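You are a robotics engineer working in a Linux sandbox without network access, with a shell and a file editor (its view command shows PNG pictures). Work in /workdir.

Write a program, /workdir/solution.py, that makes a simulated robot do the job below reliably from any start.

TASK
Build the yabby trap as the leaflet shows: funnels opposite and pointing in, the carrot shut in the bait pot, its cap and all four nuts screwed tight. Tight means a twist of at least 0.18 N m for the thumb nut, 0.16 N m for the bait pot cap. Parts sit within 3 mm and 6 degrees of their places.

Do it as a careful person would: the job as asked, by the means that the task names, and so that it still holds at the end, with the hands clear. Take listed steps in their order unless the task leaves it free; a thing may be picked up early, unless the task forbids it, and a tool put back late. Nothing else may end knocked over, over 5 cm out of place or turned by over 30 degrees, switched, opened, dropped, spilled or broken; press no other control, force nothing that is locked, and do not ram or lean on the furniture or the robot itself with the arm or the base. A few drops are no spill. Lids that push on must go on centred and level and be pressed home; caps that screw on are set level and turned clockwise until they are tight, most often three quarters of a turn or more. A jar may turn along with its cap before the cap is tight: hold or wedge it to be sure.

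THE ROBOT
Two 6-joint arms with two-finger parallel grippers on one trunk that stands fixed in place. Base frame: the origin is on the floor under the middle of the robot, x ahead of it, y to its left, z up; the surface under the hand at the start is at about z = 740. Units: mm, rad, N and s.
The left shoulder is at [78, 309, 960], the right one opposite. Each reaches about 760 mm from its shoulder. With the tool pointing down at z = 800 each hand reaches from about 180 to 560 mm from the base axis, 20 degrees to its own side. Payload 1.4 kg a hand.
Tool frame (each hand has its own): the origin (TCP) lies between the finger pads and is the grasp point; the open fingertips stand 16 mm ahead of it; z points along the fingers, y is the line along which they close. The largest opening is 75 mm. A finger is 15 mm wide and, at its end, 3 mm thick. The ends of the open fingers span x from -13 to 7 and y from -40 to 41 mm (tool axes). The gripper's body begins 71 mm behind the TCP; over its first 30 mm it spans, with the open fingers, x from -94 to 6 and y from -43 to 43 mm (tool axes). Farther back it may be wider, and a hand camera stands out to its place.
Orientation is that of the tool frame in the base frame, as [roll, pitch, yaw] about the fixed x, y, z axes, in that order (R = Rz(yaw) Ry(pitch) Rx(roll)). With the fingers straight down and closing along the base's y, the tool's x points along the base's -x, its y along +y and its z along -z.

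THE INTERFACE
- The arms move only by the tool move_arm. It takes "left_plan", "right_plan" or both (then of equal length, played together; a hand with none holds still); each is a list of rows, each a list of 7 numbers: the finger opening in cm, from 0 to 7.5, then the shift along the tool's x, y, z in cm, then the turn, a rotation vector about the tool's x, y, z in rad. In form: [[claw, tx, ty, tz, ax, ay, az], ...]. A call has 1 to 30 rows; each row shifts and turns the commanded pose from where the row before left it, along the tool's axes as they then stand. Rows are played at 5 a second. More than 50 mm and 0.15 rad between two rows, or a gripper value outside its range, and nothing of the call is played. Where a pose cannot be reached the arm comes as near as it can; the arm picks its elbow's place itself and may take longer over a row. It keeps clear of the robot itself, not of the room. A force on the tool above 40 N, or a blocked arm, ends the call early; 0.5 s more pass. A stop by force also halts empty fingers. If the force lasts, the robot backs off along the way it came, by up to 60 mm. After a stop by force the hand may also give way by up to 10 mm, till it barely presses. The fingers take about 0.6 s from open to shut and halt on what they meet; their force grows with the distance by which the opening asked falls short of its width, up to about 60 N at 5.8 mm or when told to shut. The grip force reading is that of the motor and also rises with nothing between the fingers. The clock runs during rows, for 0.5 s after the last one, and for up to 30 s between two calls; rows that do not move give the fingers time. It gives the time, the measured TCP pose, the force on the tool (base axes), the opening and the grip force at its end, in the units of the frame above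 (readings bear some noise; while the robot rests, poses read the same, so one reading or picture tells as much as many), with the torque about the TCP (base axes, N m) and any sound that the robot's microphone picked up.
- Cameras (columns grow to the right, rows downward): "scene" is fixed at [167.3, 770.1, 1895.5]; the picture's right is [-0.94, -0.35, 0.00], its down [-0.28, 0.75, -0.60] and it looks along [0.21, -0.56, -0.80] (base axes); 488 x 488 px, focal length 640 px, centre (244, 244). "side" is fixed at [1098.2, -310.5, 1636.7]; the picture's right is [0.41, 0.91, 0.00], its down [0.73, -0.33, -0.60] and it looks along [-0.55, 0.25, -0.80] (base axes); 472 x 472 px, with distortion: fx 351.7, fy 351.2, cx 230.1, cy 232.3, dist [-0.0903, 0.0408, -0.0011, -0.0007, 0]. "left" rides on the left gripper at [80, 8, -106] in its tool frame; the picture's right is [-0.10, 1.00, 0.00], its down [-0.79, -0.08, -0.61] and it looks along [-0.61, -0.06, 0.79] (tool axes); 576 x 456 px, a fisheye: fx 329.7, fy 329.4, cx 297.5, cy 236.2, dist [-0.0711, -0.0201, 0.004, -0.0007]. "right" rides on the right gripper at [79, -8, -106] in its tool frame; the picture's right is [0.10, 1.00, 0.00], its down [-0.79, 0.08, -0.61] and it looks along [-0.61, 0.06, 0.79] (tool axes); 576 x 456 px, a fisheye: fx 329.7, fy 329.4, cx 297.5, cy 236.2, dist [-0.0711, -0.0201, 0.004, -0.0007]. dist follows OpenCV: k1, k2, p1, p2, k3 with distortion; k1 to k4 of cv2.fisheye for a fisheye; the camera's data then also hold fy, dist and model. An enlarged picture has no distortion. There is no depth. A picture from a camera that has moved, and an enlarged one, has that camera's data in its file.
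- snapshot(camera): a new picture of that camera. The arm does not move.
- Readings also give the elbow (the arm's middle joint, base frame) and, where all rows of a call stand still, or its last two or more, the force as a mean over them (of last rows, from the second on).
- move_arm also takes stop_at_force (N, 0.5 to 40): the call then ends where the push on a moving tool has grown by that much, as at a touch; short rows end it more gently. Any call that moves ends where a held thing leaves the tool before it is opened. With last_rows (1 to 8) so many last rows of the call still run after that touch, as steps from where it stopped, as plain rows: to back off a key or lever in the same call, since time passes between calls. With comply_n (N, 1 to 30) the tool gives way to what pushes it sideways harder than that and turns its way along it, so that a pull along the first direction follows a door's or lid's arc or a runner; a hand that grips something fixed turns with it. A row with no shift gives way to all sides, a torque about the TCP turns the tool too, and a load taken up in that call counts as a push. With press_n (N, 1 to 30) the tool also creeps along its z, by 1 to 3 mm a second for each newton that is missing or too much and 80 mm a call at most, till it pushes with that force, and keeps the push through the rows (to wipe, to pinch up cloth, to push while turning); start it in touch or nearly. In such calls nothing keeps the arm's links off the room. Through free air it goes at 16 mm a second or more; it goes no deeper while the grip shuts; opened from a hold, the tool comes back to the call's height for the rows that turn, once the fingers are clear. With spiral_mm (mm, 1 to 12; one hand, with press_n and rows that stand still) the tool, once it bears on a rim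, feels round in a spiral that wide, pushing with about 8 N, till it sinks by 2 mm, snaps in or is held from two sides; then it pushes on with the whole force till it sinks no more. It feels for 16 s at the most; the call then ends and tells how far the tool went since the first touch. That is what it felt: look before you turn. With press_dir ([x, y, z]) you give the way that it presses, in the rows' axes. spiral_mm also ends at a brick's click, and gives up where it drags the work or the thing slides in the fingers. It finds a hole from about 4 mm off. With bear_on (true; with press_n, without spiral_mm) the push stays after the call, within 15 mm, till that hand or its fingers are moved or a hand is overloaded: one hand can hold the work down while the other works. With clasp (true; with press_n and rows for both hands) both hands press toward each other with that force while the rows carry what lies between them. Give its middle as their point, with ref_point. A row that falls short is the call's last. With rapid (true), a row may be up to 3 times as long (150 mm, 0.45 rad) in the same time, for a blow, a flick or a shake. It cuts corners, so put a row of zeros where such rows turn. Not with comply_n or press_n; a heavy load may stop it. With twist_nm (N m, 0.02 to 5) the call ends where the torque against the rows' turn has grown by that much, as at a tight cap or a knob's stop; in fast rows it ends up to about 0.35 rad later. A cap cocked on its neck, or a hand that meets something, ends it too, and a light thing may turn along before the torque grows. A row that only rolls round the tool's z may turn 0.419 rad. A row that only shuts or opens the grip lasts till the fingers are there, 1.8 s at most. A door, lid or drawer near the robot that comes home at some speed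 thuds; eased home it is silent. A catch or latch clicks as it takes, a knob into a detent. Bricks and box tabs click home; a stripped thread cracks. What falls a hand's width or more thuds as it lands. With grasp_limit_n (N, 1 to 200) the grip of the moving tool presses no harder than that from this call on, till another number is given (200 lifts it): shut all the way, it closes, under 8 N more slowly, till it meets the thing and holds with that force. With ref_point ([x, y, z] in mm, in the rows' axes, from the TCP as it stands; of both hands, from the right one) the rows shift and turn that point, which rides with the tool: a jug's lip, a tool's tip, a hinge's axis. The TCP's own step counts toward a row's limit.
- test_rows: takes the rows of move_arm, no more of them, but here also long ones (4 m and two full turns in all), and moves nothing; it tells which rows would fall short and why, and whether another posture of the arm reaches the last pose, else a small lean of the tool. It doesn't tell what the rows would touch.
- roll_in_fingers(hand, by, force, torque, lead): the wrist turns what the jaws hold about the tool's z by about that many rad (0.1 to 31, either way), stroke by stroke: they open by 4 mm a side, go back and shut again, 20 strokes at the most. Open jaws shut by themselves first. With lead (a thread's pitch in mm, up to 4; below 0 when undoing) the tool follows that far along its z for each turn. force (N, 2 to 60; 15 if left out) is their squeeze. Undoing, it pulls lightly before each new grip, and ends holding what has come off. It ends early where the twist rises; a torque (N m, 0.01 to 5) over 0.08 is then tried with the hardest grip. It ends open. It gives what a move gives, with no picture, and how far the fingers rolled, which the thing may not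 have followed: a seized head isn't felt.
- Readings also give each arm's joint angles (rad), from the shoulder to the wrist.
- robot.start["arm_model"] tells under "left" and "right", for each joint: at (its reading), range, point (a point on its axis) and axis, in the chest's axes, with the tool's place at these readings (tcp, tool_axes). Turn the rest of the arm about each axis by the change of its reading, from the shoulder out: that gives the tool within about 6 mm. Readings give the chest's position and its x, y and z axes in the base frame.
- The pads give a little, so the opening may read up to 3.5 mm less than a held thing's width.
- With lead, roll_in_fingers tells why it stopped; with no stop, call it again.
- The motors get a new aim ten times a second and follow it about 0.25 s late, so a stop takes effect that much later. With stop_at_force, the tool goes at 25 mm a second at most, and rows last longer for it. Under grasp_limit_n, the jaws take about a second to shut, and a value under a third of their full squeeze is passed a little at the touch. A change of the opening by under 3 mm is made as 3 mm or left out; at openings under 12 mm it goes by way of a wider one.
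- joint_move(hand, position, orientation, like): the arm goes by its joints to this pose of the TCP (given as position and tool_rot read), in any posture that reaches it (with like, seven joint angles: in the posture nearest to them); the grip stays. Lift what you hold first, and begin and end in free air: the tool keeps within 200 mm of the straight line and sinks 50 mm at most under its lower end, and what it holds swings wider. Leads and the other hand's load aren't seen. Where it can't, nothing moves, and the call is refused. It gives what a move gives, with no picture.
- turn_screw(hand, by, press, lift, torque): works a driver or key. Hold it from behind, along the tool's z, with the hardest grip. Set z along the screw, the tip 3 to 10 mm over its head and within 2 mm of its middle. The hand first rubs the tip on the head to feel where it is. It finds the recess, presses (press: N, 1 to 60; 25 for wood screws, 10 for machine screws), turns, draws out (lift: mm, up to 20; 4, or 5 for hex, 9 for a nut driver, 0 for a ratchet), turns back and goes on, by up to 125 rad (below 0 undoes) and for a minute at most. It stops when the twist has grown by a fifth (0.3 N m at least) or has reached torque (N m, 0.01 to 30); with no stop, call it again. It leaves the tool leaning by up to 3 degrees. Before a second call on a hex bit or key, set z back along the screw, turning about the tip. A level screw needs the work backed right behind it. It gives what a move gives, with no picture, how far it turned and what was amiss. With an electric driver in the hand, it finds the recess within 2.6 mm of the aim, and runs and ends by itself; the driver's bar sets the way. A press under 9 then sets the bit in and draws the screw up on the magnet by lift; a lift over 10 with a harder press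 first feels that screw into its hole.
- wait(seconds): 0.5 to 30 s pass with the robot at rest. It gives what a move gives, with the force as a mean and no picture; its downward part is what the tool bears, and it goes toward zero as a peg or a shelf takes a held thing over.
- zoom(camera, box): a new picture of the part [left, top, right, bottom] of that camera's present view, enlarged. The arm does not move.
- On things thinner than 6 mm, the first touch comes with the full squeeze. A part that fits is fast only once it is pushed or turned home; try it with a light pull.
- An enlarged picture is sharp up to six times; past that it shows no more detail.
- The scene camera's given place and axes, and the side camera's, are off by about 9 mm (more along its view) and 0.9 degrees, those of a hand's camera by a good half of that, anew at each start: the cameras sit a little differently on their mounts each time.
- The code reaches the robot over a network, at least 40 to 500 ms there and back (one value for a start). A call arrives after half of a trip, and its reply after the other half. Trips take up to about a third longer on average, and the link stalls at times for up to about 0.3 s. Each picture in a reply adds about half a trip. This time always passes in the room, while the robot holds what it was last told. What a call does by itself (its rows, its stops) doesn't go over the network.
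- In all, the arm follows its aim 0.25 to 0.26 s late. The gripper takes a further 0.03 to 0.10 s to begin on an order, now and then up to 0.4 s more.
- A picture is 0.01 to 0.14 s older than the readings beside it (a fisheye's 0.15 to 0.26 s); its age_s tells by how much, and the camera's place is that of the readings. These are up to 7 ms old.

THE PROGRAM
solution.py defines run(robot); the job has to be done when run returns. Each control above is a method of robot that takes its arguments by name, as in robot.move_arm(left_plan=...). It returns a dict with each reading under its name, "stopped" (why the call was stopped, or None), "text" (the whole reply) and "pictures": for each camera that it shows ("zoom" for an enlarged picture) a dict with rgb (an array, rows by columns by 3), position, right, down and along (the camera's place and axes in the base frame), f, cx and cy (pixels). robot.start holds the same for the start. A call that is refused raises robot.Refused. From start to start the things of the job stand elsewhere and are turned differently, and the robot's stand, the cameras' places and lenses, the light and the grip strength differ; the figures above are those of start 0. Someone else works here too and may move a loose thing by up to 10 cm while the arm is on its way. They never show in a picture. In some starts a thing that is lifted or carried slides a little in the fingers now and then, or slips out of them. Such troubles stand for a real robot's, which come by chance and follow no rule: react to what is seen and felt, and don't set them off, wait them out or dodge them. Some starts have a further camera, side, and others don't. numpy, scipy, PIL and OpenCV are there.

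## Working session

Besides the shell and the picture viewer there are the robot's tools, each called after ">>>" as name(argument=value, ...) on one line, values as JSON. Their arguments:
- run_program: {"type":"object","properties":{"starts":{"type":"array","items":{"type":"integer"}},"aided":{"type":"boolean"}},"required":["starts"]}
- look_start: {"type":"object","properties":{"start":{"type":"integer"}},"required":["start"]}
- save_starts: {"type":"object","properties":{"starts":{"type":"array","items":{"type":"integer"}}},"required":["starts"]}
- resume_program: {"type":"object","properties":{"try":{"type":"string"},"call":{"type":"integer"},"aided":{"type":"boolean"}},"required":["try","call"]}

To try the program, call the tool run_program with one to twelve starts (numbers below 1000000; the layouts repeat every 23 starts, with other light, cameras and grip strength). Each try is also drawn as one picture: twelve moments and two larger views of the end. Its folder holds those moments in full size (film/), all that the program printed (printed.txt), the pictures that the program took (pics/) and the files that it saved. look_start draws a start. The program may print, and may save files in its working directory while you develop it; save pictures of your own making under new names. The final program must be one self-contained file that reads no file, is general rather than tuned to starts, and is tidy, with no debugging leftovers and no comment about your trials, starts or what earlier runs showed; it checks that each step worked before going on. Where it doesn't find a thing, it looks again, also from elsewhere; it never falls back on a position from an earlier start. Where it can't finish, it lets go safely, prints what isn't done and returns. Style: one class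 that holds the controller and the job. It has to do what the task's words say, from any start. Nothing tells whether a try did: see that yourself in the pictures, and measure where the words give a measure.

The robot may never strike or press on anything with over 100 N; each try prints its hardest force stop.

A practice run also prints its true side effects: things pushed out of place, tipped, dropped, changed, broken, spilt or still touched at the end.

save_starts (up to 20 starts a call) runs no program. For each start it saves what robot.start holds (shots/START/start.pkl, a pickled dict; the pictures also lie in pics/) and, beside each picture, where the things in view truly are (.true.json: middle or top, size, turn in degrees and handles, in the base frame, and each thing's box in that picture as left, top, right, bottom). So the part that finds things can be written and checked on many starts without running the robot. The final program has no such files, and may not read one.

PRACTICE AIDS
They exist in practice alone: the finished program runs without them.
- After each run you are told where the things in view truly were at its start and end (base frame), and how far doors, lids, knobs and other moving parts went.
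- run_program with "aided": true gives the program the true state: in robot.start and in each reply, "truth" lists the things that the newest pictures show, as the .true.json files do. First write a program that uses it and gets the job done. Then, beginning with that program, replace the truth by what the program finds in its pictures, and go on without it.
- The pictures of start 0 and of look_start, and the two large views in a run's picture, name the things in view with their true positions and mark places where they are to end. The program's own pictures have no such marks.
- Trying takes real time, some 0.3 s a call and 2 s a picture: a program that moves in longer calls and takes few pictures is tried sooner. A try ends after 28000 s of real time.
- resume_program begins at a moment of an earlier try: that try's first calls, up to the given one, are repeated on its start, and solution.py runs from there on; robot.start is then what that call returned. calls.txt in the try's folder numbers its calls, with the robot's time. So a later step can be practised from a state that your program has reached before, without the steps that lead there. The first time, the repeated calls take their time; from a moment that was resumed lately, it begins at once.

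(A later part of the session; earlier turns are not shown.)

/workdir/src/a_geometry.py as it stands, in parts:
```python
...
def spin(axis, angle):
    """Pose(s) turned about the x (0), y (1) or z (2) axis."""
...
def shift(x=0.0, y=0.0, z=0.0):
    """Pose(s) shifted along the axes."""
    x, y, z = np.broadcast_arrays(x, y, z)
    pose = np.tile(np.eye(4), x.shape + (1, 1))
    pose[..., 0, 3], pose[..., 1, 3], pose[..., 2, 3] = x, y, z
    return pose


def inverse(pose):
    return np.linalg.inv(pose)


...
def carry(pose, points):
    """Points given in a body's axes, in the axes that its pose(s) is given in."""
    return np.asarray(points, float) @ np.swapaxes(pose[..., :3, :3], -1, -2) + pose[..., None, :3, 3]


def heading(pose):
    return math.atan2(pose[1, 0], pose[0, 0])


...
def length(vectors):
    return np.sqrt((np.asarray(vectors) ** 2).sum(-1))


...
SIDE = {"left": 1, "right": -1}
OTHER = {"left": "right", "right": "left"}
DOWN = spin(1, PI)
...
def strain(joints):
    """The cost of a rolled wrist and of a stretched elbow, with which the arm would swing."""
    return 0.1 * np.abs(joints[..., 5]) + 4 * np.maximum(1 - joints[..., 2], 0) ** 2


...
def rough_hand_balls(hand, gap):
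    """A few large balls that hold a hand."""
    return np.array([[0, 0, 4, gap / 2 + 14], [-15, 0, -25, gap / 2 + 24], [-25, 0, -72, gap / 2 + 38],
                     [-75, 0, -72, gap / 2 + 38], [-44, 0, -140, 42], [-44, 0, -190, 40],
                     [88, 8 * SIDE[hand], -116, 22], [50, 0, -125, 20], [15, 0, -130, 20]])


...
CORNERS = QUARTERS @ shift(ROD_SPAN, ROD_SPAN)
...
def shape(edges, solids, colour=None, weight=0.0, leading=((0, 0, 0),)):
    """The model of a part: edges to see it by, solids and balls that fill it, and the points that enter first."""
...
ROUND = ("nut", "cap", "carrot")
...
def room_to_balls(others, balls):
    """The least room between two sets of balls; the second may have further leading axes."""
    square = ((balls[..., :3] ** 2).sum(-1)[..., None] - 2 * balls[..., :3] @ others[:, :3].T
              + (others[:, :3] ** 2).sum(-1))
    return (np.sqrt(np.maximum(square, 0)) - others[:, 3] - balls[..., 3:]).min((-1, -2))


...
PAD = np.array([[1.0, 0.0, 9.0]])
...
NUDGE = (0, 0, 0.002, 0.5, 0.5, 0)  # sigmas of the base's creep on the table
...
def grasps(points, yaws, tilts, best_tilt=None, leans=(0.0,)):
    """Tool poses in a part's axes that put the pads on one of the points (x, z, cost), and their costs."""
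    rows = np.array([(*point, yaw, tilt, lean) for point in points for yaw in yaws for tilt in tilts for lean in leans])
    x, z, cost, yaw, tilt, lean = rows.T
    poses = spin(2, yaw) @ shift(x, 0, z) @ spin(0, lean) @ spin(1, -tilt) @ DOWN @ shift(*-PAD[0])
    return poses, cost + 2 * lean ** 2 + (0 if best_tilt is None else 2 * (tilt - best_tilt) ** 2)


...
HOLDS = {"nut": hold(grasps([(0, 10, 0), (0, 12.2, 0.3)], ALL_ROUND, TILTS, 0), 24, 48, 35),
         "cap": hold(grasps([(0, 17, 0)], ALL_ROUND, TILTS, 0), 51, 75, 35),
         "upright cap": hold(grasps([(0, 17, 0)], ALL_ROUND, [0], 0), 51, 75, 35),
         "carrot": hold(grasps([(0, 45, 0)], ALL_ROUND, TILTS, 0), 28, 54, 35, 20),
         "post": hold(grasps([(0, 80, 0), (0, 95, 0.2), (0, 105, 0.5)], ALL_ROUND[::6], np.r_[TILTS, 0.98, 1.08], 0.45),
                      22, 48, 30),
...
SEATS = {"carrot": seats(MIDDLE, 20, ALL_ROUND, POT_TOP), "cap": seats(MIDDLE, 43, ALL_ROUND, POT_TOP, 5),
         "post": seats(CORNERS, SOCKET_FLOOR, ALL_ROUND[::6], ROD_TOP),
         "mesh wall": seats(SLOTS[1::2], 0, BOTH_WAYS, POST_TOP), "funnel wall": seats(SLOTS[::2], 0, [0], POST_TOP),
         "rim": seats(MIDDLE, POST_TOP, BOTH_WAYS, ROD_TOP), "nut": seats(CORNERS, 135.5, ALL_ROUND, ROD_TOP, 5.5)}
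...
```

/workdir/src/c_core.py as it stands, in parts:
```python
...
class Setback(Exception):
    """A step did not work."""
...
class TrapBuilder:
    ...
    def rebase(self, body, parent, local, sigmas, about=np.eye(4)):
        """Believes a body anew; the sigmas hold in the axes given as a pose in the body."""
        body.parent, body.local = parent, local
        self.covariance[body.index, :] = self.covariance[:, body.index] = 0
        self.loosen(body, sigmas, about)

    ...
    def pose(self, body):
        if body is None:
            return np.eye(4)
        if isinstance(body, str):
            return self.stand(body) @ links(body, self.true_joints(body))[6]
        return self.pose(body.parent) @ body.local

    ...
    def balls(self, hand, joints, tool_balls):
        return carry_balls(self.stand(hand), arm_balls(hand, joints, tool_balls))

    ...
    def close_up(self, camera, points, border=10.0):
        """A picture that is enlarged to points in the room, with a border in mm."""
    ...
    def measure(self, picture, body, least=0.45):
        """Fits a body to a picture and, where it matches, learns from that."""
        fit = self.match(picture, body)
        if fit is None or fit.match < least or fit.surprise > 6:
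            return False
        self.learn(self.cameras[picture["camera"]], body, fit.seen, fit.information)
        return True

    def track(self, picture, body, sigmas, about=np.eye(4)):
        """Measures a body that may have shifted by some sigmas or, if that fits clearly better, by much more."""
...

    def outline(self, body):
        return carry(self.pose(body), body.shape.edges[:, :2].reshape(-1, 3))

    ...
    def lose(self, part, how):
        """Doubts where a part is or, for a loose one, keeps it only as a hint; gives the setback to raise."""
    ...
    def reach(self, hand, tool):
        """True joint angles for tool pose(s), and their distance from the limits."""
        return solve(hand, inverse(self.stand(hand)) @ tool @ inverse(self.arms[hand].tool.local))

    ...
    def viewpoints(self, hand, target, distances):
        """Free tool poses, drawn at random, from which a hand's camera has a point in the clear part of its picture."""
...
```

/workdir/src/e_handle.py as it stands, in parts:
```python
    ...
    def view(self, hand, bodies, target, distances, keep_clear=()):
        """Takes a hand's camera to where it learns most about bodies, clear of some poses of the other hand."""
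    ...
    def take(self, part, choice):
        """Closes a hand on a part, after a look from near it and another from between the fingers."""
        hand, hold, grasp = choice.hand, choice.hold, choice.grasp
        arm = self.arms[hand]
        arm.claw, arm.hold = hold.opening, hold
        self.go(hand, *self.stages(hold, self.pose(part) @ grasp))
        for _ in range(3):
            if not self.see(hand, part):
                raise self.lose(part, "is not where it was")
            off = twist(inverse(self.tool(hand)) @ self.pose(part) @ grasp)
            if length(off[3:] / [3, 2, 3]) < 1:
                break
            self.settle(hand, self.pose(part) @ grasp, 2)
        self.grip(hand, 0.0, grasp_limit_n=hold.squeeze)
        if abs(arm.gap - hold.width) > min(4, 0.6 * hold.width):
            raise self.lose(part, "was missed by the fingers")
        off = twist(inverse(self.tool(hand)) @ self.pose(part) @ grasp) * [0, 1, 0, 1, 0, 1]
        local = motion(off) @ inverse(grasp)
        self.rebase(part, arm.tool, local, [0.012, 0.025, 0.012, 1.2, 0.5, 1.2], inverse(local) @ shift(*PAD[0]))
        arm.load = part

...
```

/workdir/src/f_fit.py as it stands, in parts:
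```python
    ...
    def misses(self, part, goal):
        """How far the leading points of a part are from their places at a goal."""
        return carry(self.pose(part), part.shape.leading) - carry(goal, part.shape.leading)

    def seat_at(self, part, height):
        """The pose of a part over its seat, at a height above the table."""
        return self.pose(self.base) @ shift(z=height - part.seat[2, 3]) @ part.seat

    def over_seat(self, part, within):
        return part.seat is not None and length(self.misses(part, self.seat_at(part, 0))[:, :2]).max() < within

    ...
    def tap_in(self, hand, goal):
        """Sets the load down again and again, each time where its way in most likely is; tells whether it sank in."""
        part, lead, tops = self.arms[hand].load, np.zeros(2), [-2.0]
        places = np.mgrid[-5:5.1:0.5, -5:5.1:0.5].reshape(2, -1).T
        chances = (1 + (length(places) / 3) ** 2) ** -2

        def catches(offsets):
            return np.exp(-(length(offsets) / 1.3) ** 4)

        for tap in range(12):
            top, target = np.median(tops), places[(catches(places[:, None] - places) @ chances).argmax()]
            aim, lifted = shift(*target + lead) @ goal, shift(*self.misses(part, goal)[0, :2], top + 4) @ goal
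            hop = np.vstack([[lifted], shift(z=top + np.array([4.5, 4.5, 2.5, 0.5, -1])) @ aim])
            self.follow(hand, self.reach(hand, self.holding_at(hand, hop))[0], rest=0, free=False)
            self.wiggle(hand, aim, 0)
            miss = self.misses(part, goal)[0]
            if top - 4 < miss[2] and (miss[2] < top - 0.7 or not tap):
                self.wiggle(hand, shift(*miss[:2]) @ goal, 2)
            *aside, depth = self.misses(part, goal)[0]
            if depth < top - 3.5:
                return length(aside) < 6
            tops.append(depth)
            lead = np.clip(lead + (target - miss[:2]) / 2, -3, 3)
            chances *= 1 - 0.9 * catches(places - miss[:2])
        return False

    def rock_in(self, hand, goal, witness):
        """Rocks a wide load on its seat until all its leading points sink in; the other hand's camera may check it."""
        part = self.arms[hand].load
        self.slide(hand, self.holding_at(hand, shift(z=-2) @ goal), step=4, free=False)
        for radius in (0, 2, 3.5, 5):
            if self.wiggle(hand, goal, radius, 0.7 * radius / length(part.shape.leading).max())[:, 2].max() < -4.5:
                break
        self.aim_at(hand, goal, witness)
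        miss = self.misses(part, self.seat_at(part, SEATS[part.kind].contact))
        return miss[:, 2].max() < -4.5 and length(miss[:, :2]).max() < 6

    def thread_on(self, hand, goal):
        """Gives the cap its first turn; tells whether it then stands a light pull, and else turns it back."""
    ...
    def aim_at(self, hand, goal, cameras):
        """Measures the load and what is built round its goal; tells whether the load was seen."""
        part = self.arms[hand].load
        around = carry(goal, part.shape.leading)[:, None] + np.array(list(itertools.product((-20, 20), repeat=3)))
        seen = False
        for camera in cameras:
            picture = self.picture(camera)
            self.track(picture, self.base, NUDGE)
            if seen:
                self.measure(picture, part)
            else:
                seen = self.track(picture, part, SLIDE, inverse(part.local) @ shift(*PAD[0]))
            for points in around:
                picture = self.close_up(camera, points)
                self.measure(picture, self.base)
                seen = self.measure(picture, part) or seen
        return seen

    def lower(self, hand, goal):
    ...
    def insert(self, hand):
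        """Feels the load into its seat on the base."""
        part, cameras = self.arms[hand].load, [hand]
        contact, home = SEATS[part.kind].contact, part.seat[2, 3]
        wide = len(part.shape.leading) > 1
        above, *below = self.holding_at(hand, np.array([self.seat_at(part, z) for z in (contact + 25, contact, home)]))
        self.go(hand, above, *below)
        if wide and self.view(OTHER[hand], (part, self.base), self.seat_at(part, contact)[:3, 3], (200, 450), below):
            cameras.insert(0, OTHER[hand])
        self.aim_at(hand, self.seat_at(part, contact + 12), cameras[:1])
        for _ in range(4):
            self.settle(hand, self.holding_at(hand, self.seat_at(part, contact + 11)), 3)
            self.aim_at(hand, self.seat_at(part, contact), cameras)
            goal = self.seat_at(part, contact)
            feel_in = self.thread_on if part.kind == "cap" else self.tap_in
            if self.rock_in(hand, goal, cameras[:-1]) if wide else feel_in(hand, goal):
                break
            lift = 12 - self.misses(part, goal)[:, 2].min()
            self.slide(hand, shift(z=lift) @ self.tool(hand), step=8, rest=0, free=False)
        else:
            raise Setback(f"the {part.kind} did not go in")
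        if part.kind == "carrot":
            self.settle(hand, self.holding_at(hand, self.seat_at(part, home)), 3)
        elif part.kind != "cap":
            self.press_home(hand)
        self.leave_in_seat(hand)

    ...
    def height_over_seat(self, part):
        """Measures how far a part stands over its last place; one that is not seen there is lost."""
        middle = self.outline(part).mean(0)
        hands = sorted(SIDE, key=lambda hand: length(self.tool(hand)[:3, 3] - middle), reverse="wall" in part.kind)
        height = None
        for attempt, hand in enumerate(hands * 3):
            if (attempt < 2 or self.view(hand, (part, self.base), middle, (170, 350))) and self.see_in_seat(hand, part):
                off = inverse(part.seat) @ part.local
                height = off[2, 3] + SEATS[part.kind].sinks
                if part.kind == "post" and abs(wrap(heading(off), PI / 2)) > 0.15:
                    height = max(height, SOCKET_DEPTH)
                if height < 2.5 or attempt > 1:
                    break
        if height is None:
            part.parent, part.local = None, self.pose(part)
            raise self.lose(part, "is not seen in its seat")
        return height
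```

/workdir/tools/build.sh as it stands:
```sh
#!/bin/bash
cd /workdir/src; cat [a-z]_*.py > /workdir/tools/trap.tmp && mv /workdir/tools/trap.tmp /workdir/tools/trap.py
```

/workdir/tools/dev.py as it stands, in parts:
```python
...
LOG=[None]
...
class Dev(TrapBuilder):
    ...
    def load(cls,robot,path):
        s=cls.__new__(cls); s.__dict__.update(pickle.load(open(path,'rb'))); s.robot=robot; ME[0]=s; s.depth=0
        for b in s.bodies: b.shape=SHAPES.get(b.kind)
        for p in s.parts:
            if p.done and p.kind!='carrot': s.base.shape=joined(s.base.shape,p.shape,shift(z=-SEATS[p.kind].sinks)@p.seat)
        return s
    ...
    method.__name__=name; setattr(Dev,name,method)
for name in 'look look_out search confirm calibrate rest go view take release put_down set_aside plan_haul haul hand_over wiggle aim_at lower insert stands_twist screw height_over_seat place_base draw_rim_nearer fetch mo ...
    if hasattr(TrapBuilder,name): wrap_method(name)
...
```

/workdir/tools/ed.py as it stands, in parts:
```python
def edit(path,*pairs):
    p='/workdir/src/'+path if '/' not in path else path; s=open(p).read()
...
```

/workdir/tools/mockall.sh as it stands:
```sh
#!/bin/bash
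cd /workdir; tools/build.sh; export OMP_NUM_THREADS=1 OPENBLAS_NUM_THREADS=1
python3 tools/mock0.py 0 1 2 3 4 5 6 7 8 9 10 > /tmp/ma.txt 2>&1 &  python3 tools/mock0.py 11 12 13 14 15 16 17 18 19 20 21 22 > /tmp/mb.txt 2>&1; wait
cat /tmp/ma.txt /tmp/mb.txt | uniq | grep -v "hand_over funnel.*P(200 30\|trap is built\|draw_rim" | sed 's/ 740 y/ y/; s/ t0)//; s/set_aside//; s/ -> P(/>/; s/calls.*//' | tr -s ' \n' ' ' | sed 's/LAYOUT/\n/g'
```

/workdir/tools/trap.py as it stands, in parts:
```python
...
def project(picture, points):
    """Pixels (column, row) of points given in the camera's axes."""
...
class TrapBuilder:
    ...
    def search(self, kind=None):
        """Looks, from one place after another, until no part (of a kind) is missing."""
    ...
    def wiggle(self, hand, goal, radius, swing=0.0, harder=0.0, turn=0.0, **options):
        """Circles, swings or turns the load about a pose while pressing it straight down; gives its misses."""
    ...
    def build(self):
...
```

```bash
cd /workdir; cat > /tmp/seg.sh <<'EOF'
#!/bin/bash
# [run_]start from to
if [[ $1 == *_* ]]; then f=/workdir/runs/${1%_*}_start${1#*_}/log.txt; else f=$(ls -d /workdir/runs/*start$1 | tail -1)/log.txt; fi
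awk -v a=$2 -v b=$3 '$1>=a && $1<=b' $f | grep -v "< wiggle\|> wiggle.*) 0$\| root \[" | sed 's/  */ /g; s/level [0-9.]* //; s/pushed miss/pm/; s/ T \[[^]]*\]//' | cut -c1-${4:-150}
EOF
/tmp/seg.sh 043_341 122 160 160 | grep -v "scene\|side" | head -75
```

```text
 123 217 > search
 123 217 > take cap@419,-239 choice(right tilt 0 at [ 1. 0.3 26. ] goal P(324 -6 783 y30 t0) cost 0.66)
 123 217 > go right P(421 -239 826 y-165 t0) P(421 -239 796 y-165 t0) P(421 -239 766 y-165 t0) P(421 -239 801 y-165 t0)
 125 223 fit 198 right cap match 0.87 n 92 surprise 1.0 stout 0.5 move [ 0. -0. -0. -0.3 0.6 0. ]
 127 226 fit 199 right cap match 0.86 n 70 surprise 0.9 stout 0.5 move [ 0. -0. -0. -0.2 0.2 -0. ]
 128 229 grip 0 r tcp [ 418.9 -240. 765.6] lag [-3 6 5 -8 0 0] F [-1.0, -0.4, 0.9] gap 50.9 53.8
 129 231 < fetch cap@417,-240 
 129 231 > insert right
 129 231 > go right P(325 -6 837 y-15 t0) P(325 -6 812 y-15 t0) P(325 -6 809 y-15 t0)
 131 241 > aim_at right P(324 -6 798 y150 t0) [right]
 132 241 fit 200 right base match 0.81 n 288 surprise 1.8 stout -0.5 move [-0.1 -0.1 0. -0.1 0.7 -0.5]
 132 241 fit 201 right cap match 0.63 n 51 surprise 1.6 stout 0.4 move [-0.3 -2.2 0.1 -0.2 -0. 0.7]
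 132 241 fit 202 right cap match 0.63 n 55 surprise 1.2 stout -0.1 move [ 2.1 -5.5 -1.4 -0.7 -0.1 1.4]
 132 241 fit 203 right cap match 0.66 n 49 surprise 0.3 stout 0.1 move [-0.5 -2.4 0.4 -0.4 -0.1 1.1]
 133 241 fit 204 right base match 0.82 n 208 surprise 1.3 stout -0.8 move [-0. -0. 0. 0. 0. 0.1]
 133 241 fit 205 right cap match 0.63 n 71 surprise 1.0 stout 0.3 move [ 0.1 -0.5 -0.2 0. 0. 0.2]
 133 241 < aim_at True 
 134 244 > aim_at right P(324 -5 786 y150 t0) [right]
 135 244 fit 206 right base match 0.79 n 283 surprise 0.9 stout -0.4 move [-0. 0.1 -0. -0.3 -0. -0.3]
 135 244 fit 207 right cap match 0.59 n 52 surprise 1.1 stout 0.2 move [ 0.4 -1.5 -0.4 -0. -0.1 0.1]
 135 244 fit 208 right cap match 0.65 n 48 surprise 1.4 stout -0.0 move [ 1.8 -2.9 -2.3 -0.2 -0.1 0.7]
 135 244 fit 209 right cap match 0.66 n 55 surprise 0.5 stout -0.1 move [ 2.5 -3.1 -0.7 -0.5 -0.2 0.9]
 136 244 fit 210 right base match 0.83 n 164 surprise 1.8 stout -0.7 move [-0. 0. 0. -0.1 0.1 0.2]
 136 244 fit 211 right cap match 0.64 n 74 surprise 1.1 stout 0.2 move [ 0.7 -0.5 -0. 0. 0.1 0.1]
 136 244 < aim_at True 
 136 244 > thread_on right P(323 -5 786 y150 t0)
 137 247 pm [ 0.6 -0.9 5. ] r tcp [322.7 -5.7 813.7] lag [ 4 12 17 -27 -1 1] F [1.4, 4.1, 4.8] gap 50.9 54.0
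 137 247 > wiggle right P(323 -5 786 y150 t0) 1.50
 138 254 pm [-0.6 -0. 1.4] r tcp [321.5 -4.8 812.1] lag [ -3 8 15 -1 -18 -3] F [-0.5, 0.4, 3.2] gap 50.9 53.5
 139 255 grip 0 r tcp [321.4 -4.7 812.2] lag [ -3 8 15 -1 -18 -3] F [0.8, 1.6, 1.4] gap 51.1 27.8
 139 255 > wiggle right P(323 -5 786 y150 t0) 1.00 turn=-4.05 twist_nm=0.25
 141 272 pm [ 0.6 -5.2 0.3] r tcp [324.5 -11.9 811.1] lag [10 11 12 -7 2 11] F [4.6, 0.8, 5.2] gap 51.1 27.8
 142 274 pm [2.2 4.8 8.2] r tcp [326.5 -7.1 820.3] lag [ 2 -17 -5 1 -4 -2] F [0.7, -0.8, -2.6] gap 51.1 28.6
 144 283 pm [ 1.5 -0.4 0.9] r tcp [323.6 -5.2 819.6] lag [ -3 -15 8 -6 2 0] F [0.4, 1.3, -1.1] gap 51.1 28.0
 144 283 < thread_on False 
 145 284 pm [-0.7 -0.9 -0.1] r tcp [322.9 -6.1 822.6] lag [ -1 -17 -2 -1 1 0] F [-0.2, -0.4, -1.9] gap 51.1 28.4
 146 285 > aim_at right P(323 -5 786 y150 t0) [right]
 147 285 fit 212 right base match 0.80 n 283 surprise 0.6 stout -0.3 move [-0. -0. -0. 0.4 -0.2 0. ]
 147 285 fit 213 right cap match 0.63 n 53 surprise 0.8 stout 0.1 move [ 0.3 -1.1 -0.1 0.1 -0. -0.1]
 147 285 fit 214 right cap match 0.65 n 52 surprise 1.2 stout 0.1 move [ 2. -2.5 -1.4 0.1 0. 0.5]
 147 285 fit 215 right cap match 0.68 n 54 surprise 0.9 stout -0.1 move [ 1.9 -2.2 -6.1 -0.3 -0. 0.6]
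 148 285 fit 216 right base match 0.83 n 155 surprise 1.5 stout -0.7 move [-0. 0. 0.1 -0. 0. 0.1]
 148 285 fit 217 right cap match 0.67 n 77 surprise 1.5 stout 0.1 move [ 0.6 -0.2 0.3 0.1 0.1 0.1]
 148 285 < aim_at True 
 148 285 > thread_on right P(324 -5 786 y150 t0)
 149 289 pm [1. 1. 3.7] r tcp [322.6 -3.9 812.4] lag [ 4 11 13 -15 3 8] F [-0.1, 0.6, 3.3] gap 51.1 28.1
 149 289 > wiggle right P(324 -5 786 y150 t0) 1.50
 150 295 pm [0.6 1.5 0.4] r tcp [322.3 -3.3 811.1] lag [ -3 5 13 13 -18 -1] F [1.0, 2.9, 2.3] gap 51.1 24.9
 151 296 grip 0 r tcp [322.3 -3.3 811.1] lag [ -3 5 13 13 -18 -1] F [1.0, 2.4, 2.6] gap 51.1 24.7
 151 296 > wiggle right P(324 -5 786 y150 t0) 1.00 turn=-4.05 twist_nm=0.25
 153 310 pm [-2.3 1.8 0.6] r tcp [322.1 -5.3 811.2] lag [ 2 3 17 0 31 6] F [2.8, 1.6, 2.9] gap 51.0 24.7
 154 311 pm [0.7 3.6 7.9] r tcp [322.6 -1.8 820.2] lag [ 2 -13 -12 4 -6 4] F [-3.1, -1.8, -1.6] gap 51.0 24.5
 156 320 pm [ 1.4 -0.5 0. ] r tcp [323.1 -5.3 818.7] lag [ -3 -17 10 -6 -1 -8] F [1.0, 2.8, -0.7] gap 51.0 24.8
 156 320 < thread_on False 
 157 322 pm [-1.1 -1.1 -1.4] r tcp [322.1 -6.5 821.3] lag [ -3 -19 -6 4 0 -2] F [1.3, 1.5, -1.8] gap 51.0 24.9
 158 323 > aim_at right P(324 -5 786 y150 t0) [right]
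 159 323 fit 218 right base match 0.83 n 280 surprise 0.9 stout -0.3 move [-0. 0. -0. -0.7 -0.1 -0. ]
 159 323 fit 219 right cap match 0.69 n 52 surprise 0.8 stout 0.3 move [ 0.1 -0.2 0.1 -0.6 -0.2 -0.3]
 159 323 fit 220 right cap match 0.70 n 55 surprise 0.6 stout -0.1 move [ 0.4 -0.4 -1. -1. -0.3 0.4]
 159 323 fit 221 right cap match 0.72 n 56 surprise 0.6 stout -0.2 move [ 0.4 -1.2 -3.8 -1. -0.4 0.5]
 160 323 fit 222 right base match 0.85 n 140 surprise 1.2 stout -0.7 move [-0. 0. 0.1 0. 0.1 0.1]
 160 323 fit 223 right cap match 0.73 n 76 surprise 1.1 stout 0.1 move [-0. 0.2 0. -0. 0. 0.3]
 160 323 < aim_at True 
 160 323 > thread_on right P(323 -5 786 y150 t0)
```

```bash
cd /workdir; cat /tmp/u7.py; sed -i "s#sorted(glob.glob('/workdir/runs/\*start%s'%\([a-z]*\)))\[-1\]#rundir(\1)#" /tmp/u7.py; grep -n "glob" /tmp/u7.py /tmp/w2.py
```

```text
import sys; sys.path.insert(0,'/workdir/tools')
from dev import *
ims=[]
for a in sys.argv[3:]:
    r,n=a.split(':'); import glob; run=glob.glob('/workdir/runs/*start'+r)[-1] if '_' not in r else '/workdir/runs/'+r
    d=load_fit(run,n); f=d['fit']; im=overlay(d['pic'],f,2)
    if f is not None:
        lo,hi=f.pixels.min(0)*2,f.pixels.max(0)*2; side=int(max(hi-lo)*1.25+30); c=(lo+hi)/2
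        M=np.array([[1,0,side/2-c[0]],[0,1,side/2-c[1]]]); im=cv2.warpAffine(im,M,(side,side))
    S=int(sys.argv[2]); im=cv2.resize(im,(S,S),interpolation=cv2.INTER_AREA); cv2.putText(im,a+(' %.2f'%f.match if f else ''),(5,18),0,.55,(255,255,0),2); ims.append(im)
c=int(sys.argv[1])
while len(ims)%c: ims.append(ims[0]*0)
cv2.imwrite('/workdir/v/z.png',np.vstack([np.hstack(ims[i:i+c]) for i in range(0,len(ims),c)])[...,::-1])
/tmp/u7.py:5:    r,n=a.split(':'); import glob; run=glob.glob('/workdir/runs/*start'+r)[-1] if '_' not in r else '/workdir/runs/'+r
/tmp/w2.py:5:    r,n=a.split(':'); import glob; run=sorted(glob.glob('/workdir/runs/*start'+r))[-1] if '_' not in r else '/workdir/runs/'+r
```

```bash
cd /workdir; python3 /tmp/u7.py 3 430 043_start341:201 043_start341:203 043_start341:205 043_start341:211 043_start341:217 043_start341:223
```

```text
(no output)
```

View /workdir/v/z.png

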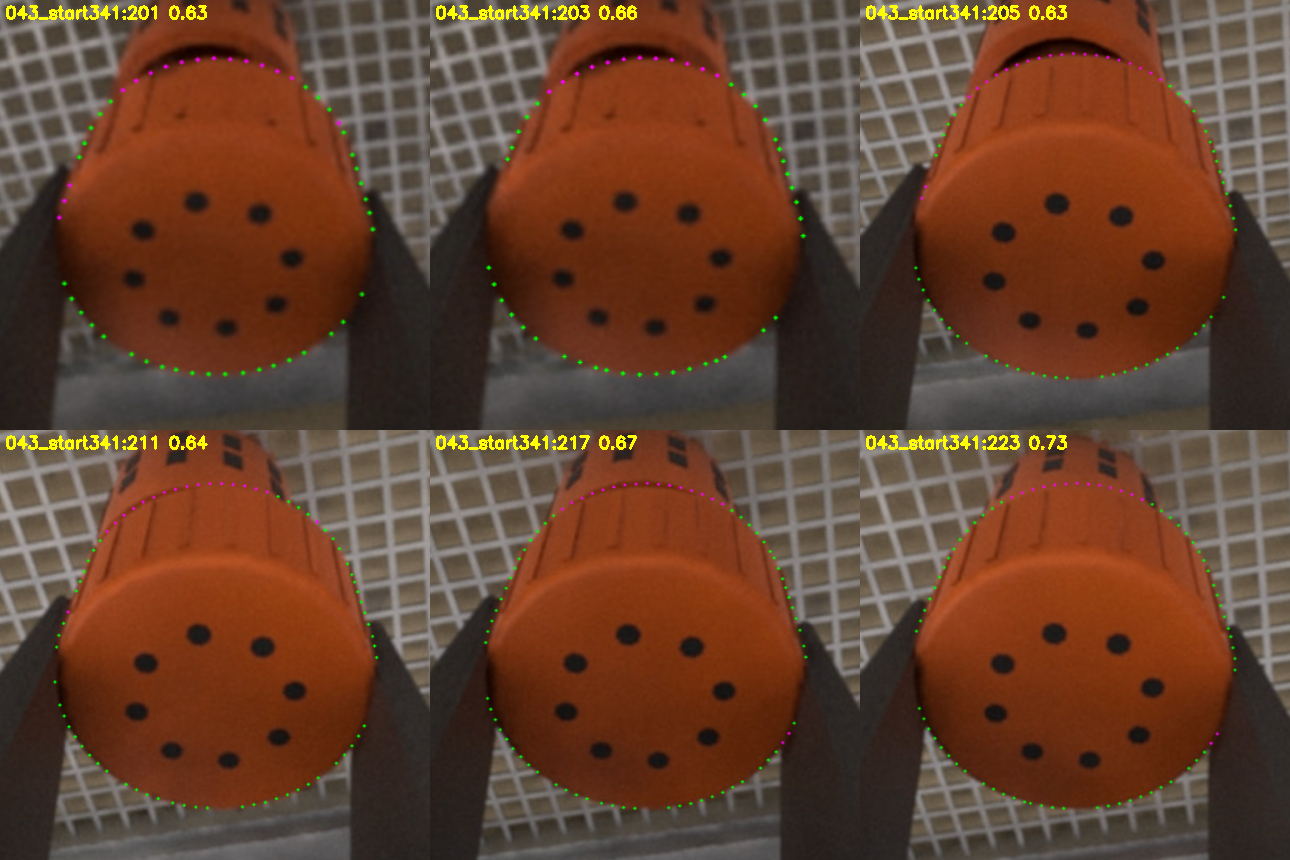

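```bash
cd /workdir; cat > /tmp/y2.py <<'EOF'
import re,glob,collections,numpy as np
np.set_printoptions(precision=1,suppress=True,linewidth=200)
S=collections.defaultdict(list)
for f in sorted(glob.glob('/workdir/runs/04[0123]*/log.txt')):
    st=0
    for l in open(f):
        m=re.search(r'> take ([\w ]+)@.* choice\((\w+) tilt (\d+)',l)
        if m: kind,hand,tilt=m.groups()
        if '> insert' in l: st=1; fits=[]
        if st:
            m=re.search(r'fit (\d+) (left|right) %s match ([\d.]+) .* n (\d+) .*move \[(.*)\]'%kind,l)
            if m: fits.append((float(m[3]),int(m[4]),np.array(m[5].split(),float),m[1]))
            if '< aim_at' in l:
                st=0
                if fits:
                    b=fits[0] if fits[0][0]>.72 or len(fits)<3 else max(fits[:3],key=lambda x:x[0])
                    S[kind].append(b[2])
                    if kind not in('cap',) and (abs(b[2][:3]).max()>3.5 or abs(b[2][3:]).max()>4.5): print(f.split('/')[3],kind,tilt,b[0],b[2],b[3])
for k,v in S.items(): v=np.array(v); print(k,len(v),'median',np.median(v,0),'mad',1.48*np.median(abs(v-np.median(v,0)),0),'max',abs(v).max(0))
EOF
python3 /tmp/y2.py | tail -60
```

```text
041_start329 post 20 0.88 [ -6.5  -0.1  -0.4  -0.   -6.2 -20. ] 306
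041_start367 funnel wall 30 0.93 [ 0.2 -0.1 -0.2  7.   0.1 -0.5] 2300
043_start333 post 30 0.8 [-2.7  0.3  0.3 -0.2 -3.  -5.2] 324
043_start333 funnel wall 37 0.96 [ 0.1  0.2  0.   5.3  0.4 -0. ] 539
043_start333 rim 31 0.89 [-1.5  0.4 -0.5  0.3 -4.3 -5. ] 628
043_start335 mesh wall 20 0.77 [-2.5  5.2 -2.9  8.3 -4.8 13. ] 356
043_start335 funnel wall 44 0.9 [-0.4  0.2 -0.3 -5.5 -1.1  0.9] 499
043_start338 nut 44 0.57 [ 4.4  9.4 -0.1  0.2 -0.5 -2. ] 847
043_start339 funnel wall 37 0.81 [ 0.1 -0.  -0.   4.6  0.3  1.6] 518
043_start343 mesh wall 37 0.96 [ 0.4 -0.2 -0.2  6.   1.9  0.6] 440
carrot 24 median [ 0.1  0.1  0.   0.4  0.2 -0.5] mad [0.3 0.4 0.1 0.3 0.3 0.3] max [1.2 2.3 2.2 1.6 0.8 2.7]
cap 28 median [-0.6 -2.8  0.3 -0.5  0.1  1.1] mad [1.  2.4 1.6 0.5 0.3 0.7] max [3.4 6.8 4.4 1.5 1.8 2.3]
post 87 median [-0.1 -0.1  0.2  0.4 -0.3 -0.1] mad [0.6 0.3 0.4 0.4 0.9 0.4] max [ 6.5  1.5  1.6  2.5  6.2 20. ]
mesh wall 42 median [-0.1  0.   0.   0.5  0.1  0.2] mad [0.4 0.3 0.3 1.3 1.3 0.7] max [ 2.5  5.2  2.9  8.3  4.8 13. ]
funnel wall 41 median [ 0.1  0.  -0.1  0.6  0.7 -0.2] mad [0.3 0.1 0.3 1.5 0.4 0.9] max [1.1 0.5 1.1 7.  2.1 4.2]
rim 20 median [ 0.2  0.   0.   0.  -0.1 -0.3] mad [0.3 0.1 0.2 0.4 0.4 0.5] max [1.5 0.4 0.6 1.1 4.3 5. ]
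nut 77 median [ 0.  -0.2  0.   0.5  0.  -0.6] mad [0.3 0.4 0.  0.3 0.3 0.3] max [4.4 9.4 0.5 1.4 0.9 2.5]
```

```bash
cd /workdir; cat tools/ed.py; grep -n "SLIDE" src/*.py; sed -n 462,512p src/a_geometry.py; grep -n "def recheck" -A28 src/d_find.py
```

```text
def edit(path,*pairs):
    p='/workdir/src/'+path if '/' not in path else path; s=open(p).read()
    for a,b in zip(pairs[::2],pairs[1::2]):
        assert s.count(a)==1,(path,s.count(a),a)
        s=s.replace(a,b)
    open(p,'w').write(s)
src/a_geometry.py:470:SLIDE = (0.01, 0.03, 0.01, 1.0, 0.1, 2.0)  # sigmas of a part's creep in the fingers
src/e_handle.py:139:        self.track(self.picture(hand), part, SLIDE, inverse(part.local) @ shift(*PAD[0]))
src/e_handle.py:274:            self.track(self.picture(taker), part, SLIDE, inverse(part.local) @ shift(*PAD[0]))
src/f_fit.py:101:                seen = self.track(picture, part, SLIDE, inverse(part.local) @ shift(*PAD[0]))
    return covered


# ------------------------------------------------------------------ how the parts are held and where they go

PAD = np.array([[1.0, 0.0, 9.0]])
BACK_OFF = 60.0
UPRIGHT_REACH = 438.0
SLIDE = (0.01, 0.03, 0.01, 1.0, 0.1, 2.0)  # sigmas of a part's creep in the fingers
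NUDGE = (0, 0, 0.002, 0.5, 0.5, 0)  # sigmas of the base's creep on the table
STRAY = (0.001, 0.001, 0.002, 0.4, 0.4, 0.15)  # sigmas of what the filter may miss about a standing part
ON_ROD = (0.004, 0.004, 0.26, 0.5, 0.5, 3.5)  # sigmas of a post that may not be in its socket
RACKED = (0.04, 0.002, 0.006, 2, 1.5, 0.7)  # sigmas of a wall's place in its slot of the rack
ASKEW = (0.1, 0.04, 0.06, 30, 7, 8)  # sigmas of a wall that has fallen back onto the rack
ALL_ROUND, BOTH_WAYS = np.arange(24) * PI / 12, (0, PI)
TILTS = np.radians([0, 10, 20, 30, 37, 44, 50])
WALL_PINCH = WALL_HEIGHT - 9


def grasps(points, yaws, tilts, best_tilt=None, leans=(0.0,)):
    """Tool poses in a part's axes that put the pads on one of the points (x, z, cost), and their costs."""
    rows = np.array([(*point, yaw, tilt, lean) for point in points for yaw in yaws for tilt in tilts for lean in leans])
    x, z, cost, yaw, tilt, lean = rows.T
    poses = spin(2, yaw) @ shift(x, 0, z) @ spin(0, lean) @ spin(1, -tilt) @ DOWN @ shift(*-PAD[0])
    return poses, cost + 2 * lean ** 2 + (0 if best_tilt is None else 2 * (tilt - best_tilt) ** 2)


def hold(grasp_set, width, opening, lift, squeeze=200, clear_of=()):
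    """A way to hold a part: the grasps, the fingers' gap on it and before it, and how far it is first lifted."""
    poses, costs = grasp_set
    hands = np.vstack([hand_balls(hand, opening) for hand in SIDE])
    room = np.min([room_between(clear_of, carry_balls(poses @ shift(z=-back), hands)) for back in (0, 30, 60)], 0)
    return SimpleNamespace(grasps=poses[room > 6], costs=(costs + 3 / room)[room > 6], width=width, opening=opening,
                           lift=lift, squeeze=squeeze)


def by_the_tips(usual):
    """A hold with the part nearer to the ends of the fingers, which reaches a little farther."""
    return SimpleNamespace(**dict(vars(usual), grasps=usual.grasps @ shift(4.5, 0, -5.4)))


def seats(places, height, yaws, contact, sinks=0.0):
    """Place by place, the poses on the base at which a part is let go.

    With them go the height at which it first touches and how far it sinks afterwards.
    """
    poses = (places @ shift(z=height))[:, None] @ spin(2, np.array(yaws, float))
    return SimpleNamespace(places=poses, contact=contact, rise=contact + 25 - poses[0, 0, 2, 3], sinks=sinks)


WALL_HOLD = hold(grasps([(x, WALL_PINCH, abs(x) / 80) for x in (0, -25, 25, -50, -70)], BOTH_WAYS, TILTS[:6], 0.35),
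164:    def recheck(self):
165-        """Finds the loose parts again that the fixed cameras show to have gone, and rights those that have toppled."""
166-        pictures = [self.picture(camera) for camera in sorted(set(self.cameras) - set(SIDE))]
167-        for part in self.parts:
168-            if part.known and part.parent is None and part.kind in HOLDS:
169-                fits = [(self.match(picture, part), picture["camera"]) for picture in pictures]
170-                fits = [(fit.match, camera) for fit, camera in fits if fit is not None]
171-                if fits and max(fits)[0] < 0.5 and not any(self.see(camera, part) for _, camera in fits):
172-                    print(f"Setback: {self.lose(part, 'has been moved')}.")
173-        self.search()
174-        for part in self.parts * 2:
175-            if part.kind in TOPPLING and part.parent is None and self.pose(part)[2, 2] < 0.7:
176-                self.turn_over(part)
177-
178-    def calibrate(self, hand):
179-        """Looks at the base from postures that differ widely, to learn the errors of an arm."""
180-        joints = self.viewpoints(hand, carry(self.pose(self.base), [(0, 0, 40)])[0], (250, 450))[1]
181-        visited = [self.true_joints(hand)]
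182-        for _ in range(2 if len(joints) else 0):
183-            visited.append(joints[np.argmax(length(joints[:, None] - visited).min(1))])
184-            if self.travel(hand, self.stand(hand) @ links(hand, visited[-1])[6] @ self.arms[hand].tool.local):
185-                self.look(hand)
186-
187-    def survey(self):
188-        """Finds the parts and the table's edge, and calibrates the arms and cameras on the way."""
189-        for hand, arm in self.arms.items():
190-            self.measure(dict(self.lenses[hand], camera=hand), arm.tool)
191-            self.look_out(hand, 0.0, 0.4)
192-            self.look_out(hand, 0.7, 0.4)
```

```bash
cd /workdir; python3 - <<'EOF'
import sys; sys.path.insert(0,'tools')
from ed import edit
edit('a_geometry.py',
'''SLIDE = (0.01, 0.03, 0.01, 1.0, 0.1, 2.0)  # sigmas of a part's creep in the fingers
''','''GRIPPED = (0.012, 0.025, 0.012, 1.2, 0.5, 1.2)  # sigmas of a part's place in the fingers that have just shut
SLIDE = (0.01, 0.03, 0.01, 1.0, 0.1, 2.0)  # sigmas of its creep in them
SQUAT = (0.3, 0.3, 0.3, 0.5, 1.0, 0.8)  # how much of both is left for a round part, which hardly swings
''')
edit('c_core.py',
'''    def outline(self, body):''','''    def see_load(self, picture, part):
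        """Measures a held part, which may have crept down in the fingers and swung about them."""
        tool = self.pose(part.parent)
        pads = inverse(self.pose(part)) @ shift(*carry(tool, PAD)[0]) @ spin(2, heading(tool))
        return self.track(picture, part, np.multiply(SLIDE, SQUAT if part.kind in ROUND else 1), pads)

    def outline(self, body):''')
edit('e_handle.py',
'''        self.rebase(part, arm.tool, local, [0.012, 0.025, 0.012, 1.2, 0.5, 1.2], inverse(local) @ shift(*PAD[0]))
''','''        sigmas = np.multiply(GRIPPED, SQUAT if part.kind in ROUND else 1)
        self.rebase(part, arm.tool, local, sigmas, inverse(local) @ shift(*PAD[0]))
''',
'''        self.track(self.picture(hand), part, SLIDE, inverse(part.local) @ shift(*PAD[0]))
''','''        self.see_load(self.picture(hand), part)
''',
'''            self.track(self.picture(taker), part, SLIDE, inverse(part.local) @ shift(*PAD[0]))
''','''            self.see_load(self.picture(taker), part)
''')
edit('f_fit.py',
'''        """Measures the load and what is built round its goal; tells whether the load was seen."""
        part = self.arms[hand].load
        around = carry(goal, part.shape.leading)[:, None] + np.array(list(itertools.product((-20, 20), repeat=3)))
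        seen = False
        for camera in cameras:
            picture = self.picture(camera)
            self.track(picture, self.base, NUDGE)
            if seen:
                self.measure(picture, part)
            else:
                seen = self.track(picture, part, SLIDE, inverse(part.local) @ shift(*PAD[0]))
            for points in around:
                picture = self.close_up(camera, points)
                self.measure(picture, self.base)
                seen = self.measure(picture, part) or seen
        return seen
''','''        """Measures the load and what is built round its goal, in whole pictures and in close ones."""
        part, seen = self.arms[hand].load, False
        around = carry(goal, part.shape.leading)[:, None] + np.array(list(itertools.product((-20, 20), repeat=3)))
        for camera, points in itertools.product(cameras, [None, *around]):
            if points is None:
                picture = self.picture(camera)
                self.track(picture, self.base, NUDGE)
            else:
                picture = self.close_up(camera, points)
                self.measure(picture, self.base)
            if seen:
                self.measure(picture, part)
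            else:
                seen = self.see_load(picture, part)

    def has_entered(self, hand, depth):
        """Checks with the other hand's camera that all leading points of the load have sunk into their places."""
        part = self.arms[hand].load
        self.aim_at(hand, self.seat_at(part, SEATS[part.kind].contact), [OTHER[hand]])
        miss = self.misses(part, self.seat_at(part, SEATS[part.kind].contact))
        return miss[:, 2].max() < -depth and length(miss[:, :2]).max() < 6
''',
'''    def rock_in(self, hand, goal, witness):
        """Rocks a wide load on its seat until all its leading points sink in; the other hand's camera may check it."""
''','''    def rock_in(self, hand, goal):
        """Rocks a wide load on its seat until all its leading points sink in; tells whether they did."""
''',
'''        self.aim_at(hand, goal, witness)
        miss = self.misses(part, self.seat_at(part, SEATS[part.kind].contact))
        return miss[:, 2].max() < -4.5 and length(miss[:, :2]).max() < 6
''','''        return self.has_entered(hand, 4.5)
''',
'''                return length(aside) < 6
''','''                return length(aside) < 6 and (part.kind != "nut" or self.has_entered(hand, 3))
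''',
'''        wide = len(part.shape.leading) > 1
        above,''','''        feel_in = self.thread_on if part.kind == "cap" else self.rock_in if len(part.shape.leading) > 1 else self.tap_in
        above,''',
'''        if wide and self.view(OTHER[hand], (part, self.base), self.seat_at(part, contact)[:3, 3], (200, 450), below):
            cameras.insert(0, OTHER[hand])
''','''        if part.kind not in ("carrot", "post"):
            near = self.view(OTHER[hand], (part, self.base), self.seat_at(part, contact)[:3, 3], (200, 450), below)
            cameras.insert(0 if near else 1, OTHER[hand])
''',
'''            feel_in = self.thread_on if part.kind == "cap" else self.tap_in
            if self.rock_in(hand, goal, cameras[:-1]) if wide else feel_in(hand, goal):
''','''            if feel_in(hand, goal):
''',
'''        if height is None:
            part.parent, part.local = None, self.pose(part)
            raise self.lose(part, "is not seen in its seat")
        return height''','''        if height is None:
            part.parent, part.local = None, self.pose(part)
            raise self.lose(part, "is not seen in its seat")
        if not self.over_seat(part, 10):
            self.rebase(part, None, self.pose(part), GRIPPED)
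            part.seat = None
            raise Setback(f"the {part.kind} lies beside its seat")
        return height''')
EOF
tools/build.sh; cat > /tmp/y3.py <<'EOF'
import sys; sys.path.insert(0,'/workdir/tools')
from dev import *
import dev; dev.LOG[0]=open('/dev/null','w')
s=Dev.load(None,'/workdir/runs/043_start341/s875.pkl')
nut=[p for p in s.parts if p.kind=='nut' and not p.done][0]
base=s.pose(s.base)
for c in range(4):
  for hand in SIDE:
    for tilt in (0,20,37):
        h=HOLDS['nut']; g=h.grasps[(abs(np.degrees(np.arccos(-h.grasps[:,2,2]))-tilt)<1)]
        goal=base@CORNERS[c]@shift(z=142)
        tools=goal@g; j,m=s.reach(hand,tools)
        if m.max()<0.06: continue
        k=(-strain(j)+np.minimum(m,.45)).argmax(); tool=tools[k]
        o=OTHER[hand]
        s.arms[hand].joints=s.reach(hand,shift(z=25)@tool)[0]; s.arms[o].joints=s.reach(o,shift(255, 390 * SIDE[o], 1010) @ spin(1, -0.15) @ DOWN)[0]
        out=[]
        for d in ((200,450),(200,600)):
            T,J=s.viewpoints(o,goal[:3,3],d); n0=len(T)
            coming = s.balls(hand, s.reach(hand, tool)[0], rough_hand_balls(hand, 40))
            good = room_to_balls(coming, s.balls(o, J, rough_hand_balls(o, 75))) > 25 if n0 else []
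            out.append((n0,int(np.sum(good))))
        eye=s.tool(o)@s.cameras[o].local; p=carry(inverse(eye),goal[None,:3,3])
        print(goal[:2,3].round(),hand,tilt,out,'rest px',project(s.lenses[o],p)[0].round(),length(p).round())
EOF
python3 /tmp/y3.py
```

```text
[431. 106.] left 0 [(180, 173), (194, 187)] rest px [571. 276.] [602.]
[431. 106.] left 20 [(176, 168), (189, 188)] rest px [571. 276.] [602.]
[431. 106.] left 37 [(167, 165), (198, 198)] rest px [571. 276.] [602.]
[431. 106.] right 37 [(65, 65), (78, 76)] rest px [ 96. 272.] [455.]
[207. 103.] left 0 [(19, 19), (23, 23)] rest px [626. 175.] [538.]
[207. 103.] left 20 [(39, 39), (45, 45)] rest px [626. 175.] [538.]
[207. 103.] left 37 [(57, 57), (55, 55)] rest px [626. 175.] [538.]
[207. 103.] right 0 [(3, 3), (1, 0)] rest px [ 17. 134.] [370.]
[207. 103.] right 20 [(1, 1), (2, 2)] rest px [ 17. 134.] [370.]
[207. 103.] right 37 [(5, 5), (4, 4)] rest px [ 17. 134.] [370.]
[ 210. -121.] left 0 [(3, 3), (1, 1)] rest px [566. 132.] [345.]
[ 210. -121.] left 20 [(1, 1), (1, 1)] rest px [566. 132.] [345.]
[ 210. -121.] left 37 [(2, 2), (3, 3)] rest px [566. 132.] [345.]
[ 210. -121.] right 0 [(26, 26), (48, 48)] rest px [-35. 177.] [566.]
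[ 210. -121.] right 20 [(39, 39), (63, 63)] rest px [-35. 177.] [566.]
[ 210. -121.] right 37 [(63, 63), (71, 71)] rest px [-35. 177.] [566.]
[ 434. -118.] left 37 [(68, 66), (61, 60)] rest px [487. 280.] [438.]
[ 434. -118.] right 0 [(189, 184), (216, 207)] rest px [ 19. 271.] [624.]
[ 434. -118.] right 20 [(197, 188), (236, 227)] rest px [ 19. 271.] [624.]
[ 434. -118.] right 37 [(195, 190), (222, 221)] rest px [ 19. 271.] [624.]
```

```bash
cd /workdir; python3 - <<'EOF'
import sys; sys.path.insert(0,'tools')
from ed import edit
edit('f_fit.py',
'''    def has_entered(self, hand, depth):
        """Checks with the other hand's camera that all leading points of the load have sunk into their places."""
        part = self.arms[hand].load
        self.aim_at(hand, self.seat_at(part, SEATS[part.kind].contact), [OTHER[hand]])
''','''    def has_entered(self, hand, cameras, depth):
        """Checks that all leading points of the load have sunk into their places by some depth."""
        part = self.arms[hand].load
        self.aim_at(hand, self.seat_at(part, SEATS[part.kind].contact), cameras)
''',
'''until all its leading points sink in; tells whether they did."""''','''until all its leading points sink in."""''',
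'''        return self.has_entered(hand, 4.5)
''','',
'''            *aside, depth = self.misses(part, goal)[0]
            if depth < top - 3.5:
                return length(aside) < 6 and (part.kind != "nut" or self.has_entered(hand, 3))
''','''            depth = self.misses(part, goal)[0, 2]
            if depth < top - 3.5:
                return True
''',
'''        """Feels the load into its seat on the base."""
        part, cameras = self.arms[hand].load, [hand]
''','''        """Feels the load into its seat; for most parts a second camera shows what the hand's own cannot: depth."""
        part, witness = self.arms[hand].load, []
''',
'''        feel_in = self.thread_on if part.kind == "cap" else self.rock_in if len(part.shape.leading) > 1 else self.tap_in
''','',
'''            cameras.insert(0 if near else 1, OTHER[hand])
        self.aim_at(hand, self.seat_at(part, contact + 12), cameras[:1])
''','''            witness = [OTHER[hand] if near else "scene"]
        self.aim_at(hand, self.seat_at(part, contact + 12), witness or [hand])
''',
'''            self.aim_at(hand, self.seat_at(part, contact), cameras)
            goal = self.seat_at(part, contact)
            if feel_in(hand, goal):
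                break
''','''            self.aim_at(hand, self.seat_at(part, contact), witness + [hand])
            goal = self.seat_at(part, contact)
            if part.kind == "cap":
                entered = self.thread_on(hand, goal)
            elif len(part.shape.leading) > 1:
                self.rock_in(hand, goal)
                entered = self.has_entered(hand, witness, 4.5)
            else:
                entered = self.tap_in(hand, goal) and self.has_entered(hand, witness, 0)
            if entered:
                break
''')
EOF
tools/build.sh; sed -i 's/tap_in thread_on rock_in/tap_in has_entered thread_on rock_in/' tools/dev.py; cat > solution.py <<'EOF'
import sys; sys.path.insert(0,'/workdir/tools')
from dev import *
def run(robot):
    s=Dev.load(robot,'/workdir/runs/043_start341/s875.pkl'); s.build()
EOF
ls runs/043_start338/*.pkl | sort -V | tail -4; ls runs/043_start341/*.pkl | sort -V | head -5;  ls runs/043_start340/*.pkl | sort -V | tail -4; (tools/mockall.sh > /tmp/mockall2.out 2>&1 &)
```

```text
runs/043_start338/s526.pkl
runs/043_start338/s634.pkl
runs/043_start338/s751.pkl
runs/043_start338/s850.pkl
runs/043_start341/s43.pkl
runs/043_start341/s97.pkl
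runs/043_start341/s121.pkl
runs/043_start341/s393.pkl
runs/043_start341/s427.pkl
runs/043_start340/s734.pkl
runs/043_start340/s881.pkl
runs/043_start340/s984.pkl
runs/043_start340/s1219.pkl
```

>>> resume_program(try="runs/043_start341", call=875)

```text
start 341: the program ran to its end; ended at 3060 s after 446 calls; force stops 0; side effects: none; picture: runs/045_start341/film.png
truly, at the start (base frame, mm): yabby trap base middle [301.0, 7.0, 811.0], turned -177.0 degrees; corner post middle [362.0, 451.0, 796.0], turned -102.0 degrees; mesh wall middle [556.0, 143.0, 800.0], turned 2.0 degrees; corner post middle [420.0, 386.0, 796.0], turned -99.0 degrees; mesh wall middle [554.0, 197.0, 800.0], turned 2.0 degrees; corner post middle [465.0, 511.0, 796.0], turned -89.0 degrees; funnel wall middle [551.0, 260.0, 800.0], turned 2.0 degrees; corner post middle [354.0, 334.0, 796.0], turned -70.0 degrees; funnel wall middle [550.0, 314.0, 800.0], turned 2.0 degrees; carrot chunk middle [428.0, -336.0, 764.0], turned -105.0 degrees; top rim middle [767.0, -253.0, 764.0], turned -5.0 degrees; thumb nut middle [344.0, -422.0, 746.0], turned 110.0 degrees; thumb nut middle [302.0, -204.0, 746.0], turned 41.0 degrees; thumb nut middle [543.0, -369.0, 746.0], turned -108.0 degrees; thumb nut middle [521.0, -574.0, 746.0], turned -37.0 degrees; bait pot cap middle [497.0, -134.0, 752.0], turned -16.0 degrees
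truly, at the end (base frame, mm): yabby trap base middle [311.0, -19.0, 811.0], turned -175.0 degrees; corner post middle [432.0, -119.0, 806.0], turned -176.0 degrees; mesh wall middle [199.0, -29.0, 808.0], turned -84.0 degrees; corner post middle [189.0, 82.0, 806.0], turned -86.0 degrees; mesh wall middle [422.0, -8.0, 808.0], turned -85.0 degrees; corner post middle [412.0, 103.0, 806.0], turned -81.0 degrees; funnel wall middle [319.0, -120.0, 808.0], turned 5.0 degrees; corner post middle [209.0, -140.0, 806.0], turned -84.0 degrees; funnel wall middle [301.0, 83.0, 808.0], turned -175.0 degrees; top rim middle [310.0, -20.0, 886.0], turned 5.0 degrees; thumb nut middle [433.0, -120.0, 876.0], turned 154.0 degrees; thumb nut middle [210.0, -141.0, 876.0], turned 52.0 degrees; thumb nut middle [412.0, 103.0, 876.0], turned 3.0 degrees; thumb nut middle [189.0, 82.0, 876.0], turned 13.0 degrees; bait pot cap middle [311.0, -19.0, 791.0], turned -21.0 degrees; wall rack middle [553.0, 223.0, 755.0], turned 2.0 degrees
The trap is built.
```

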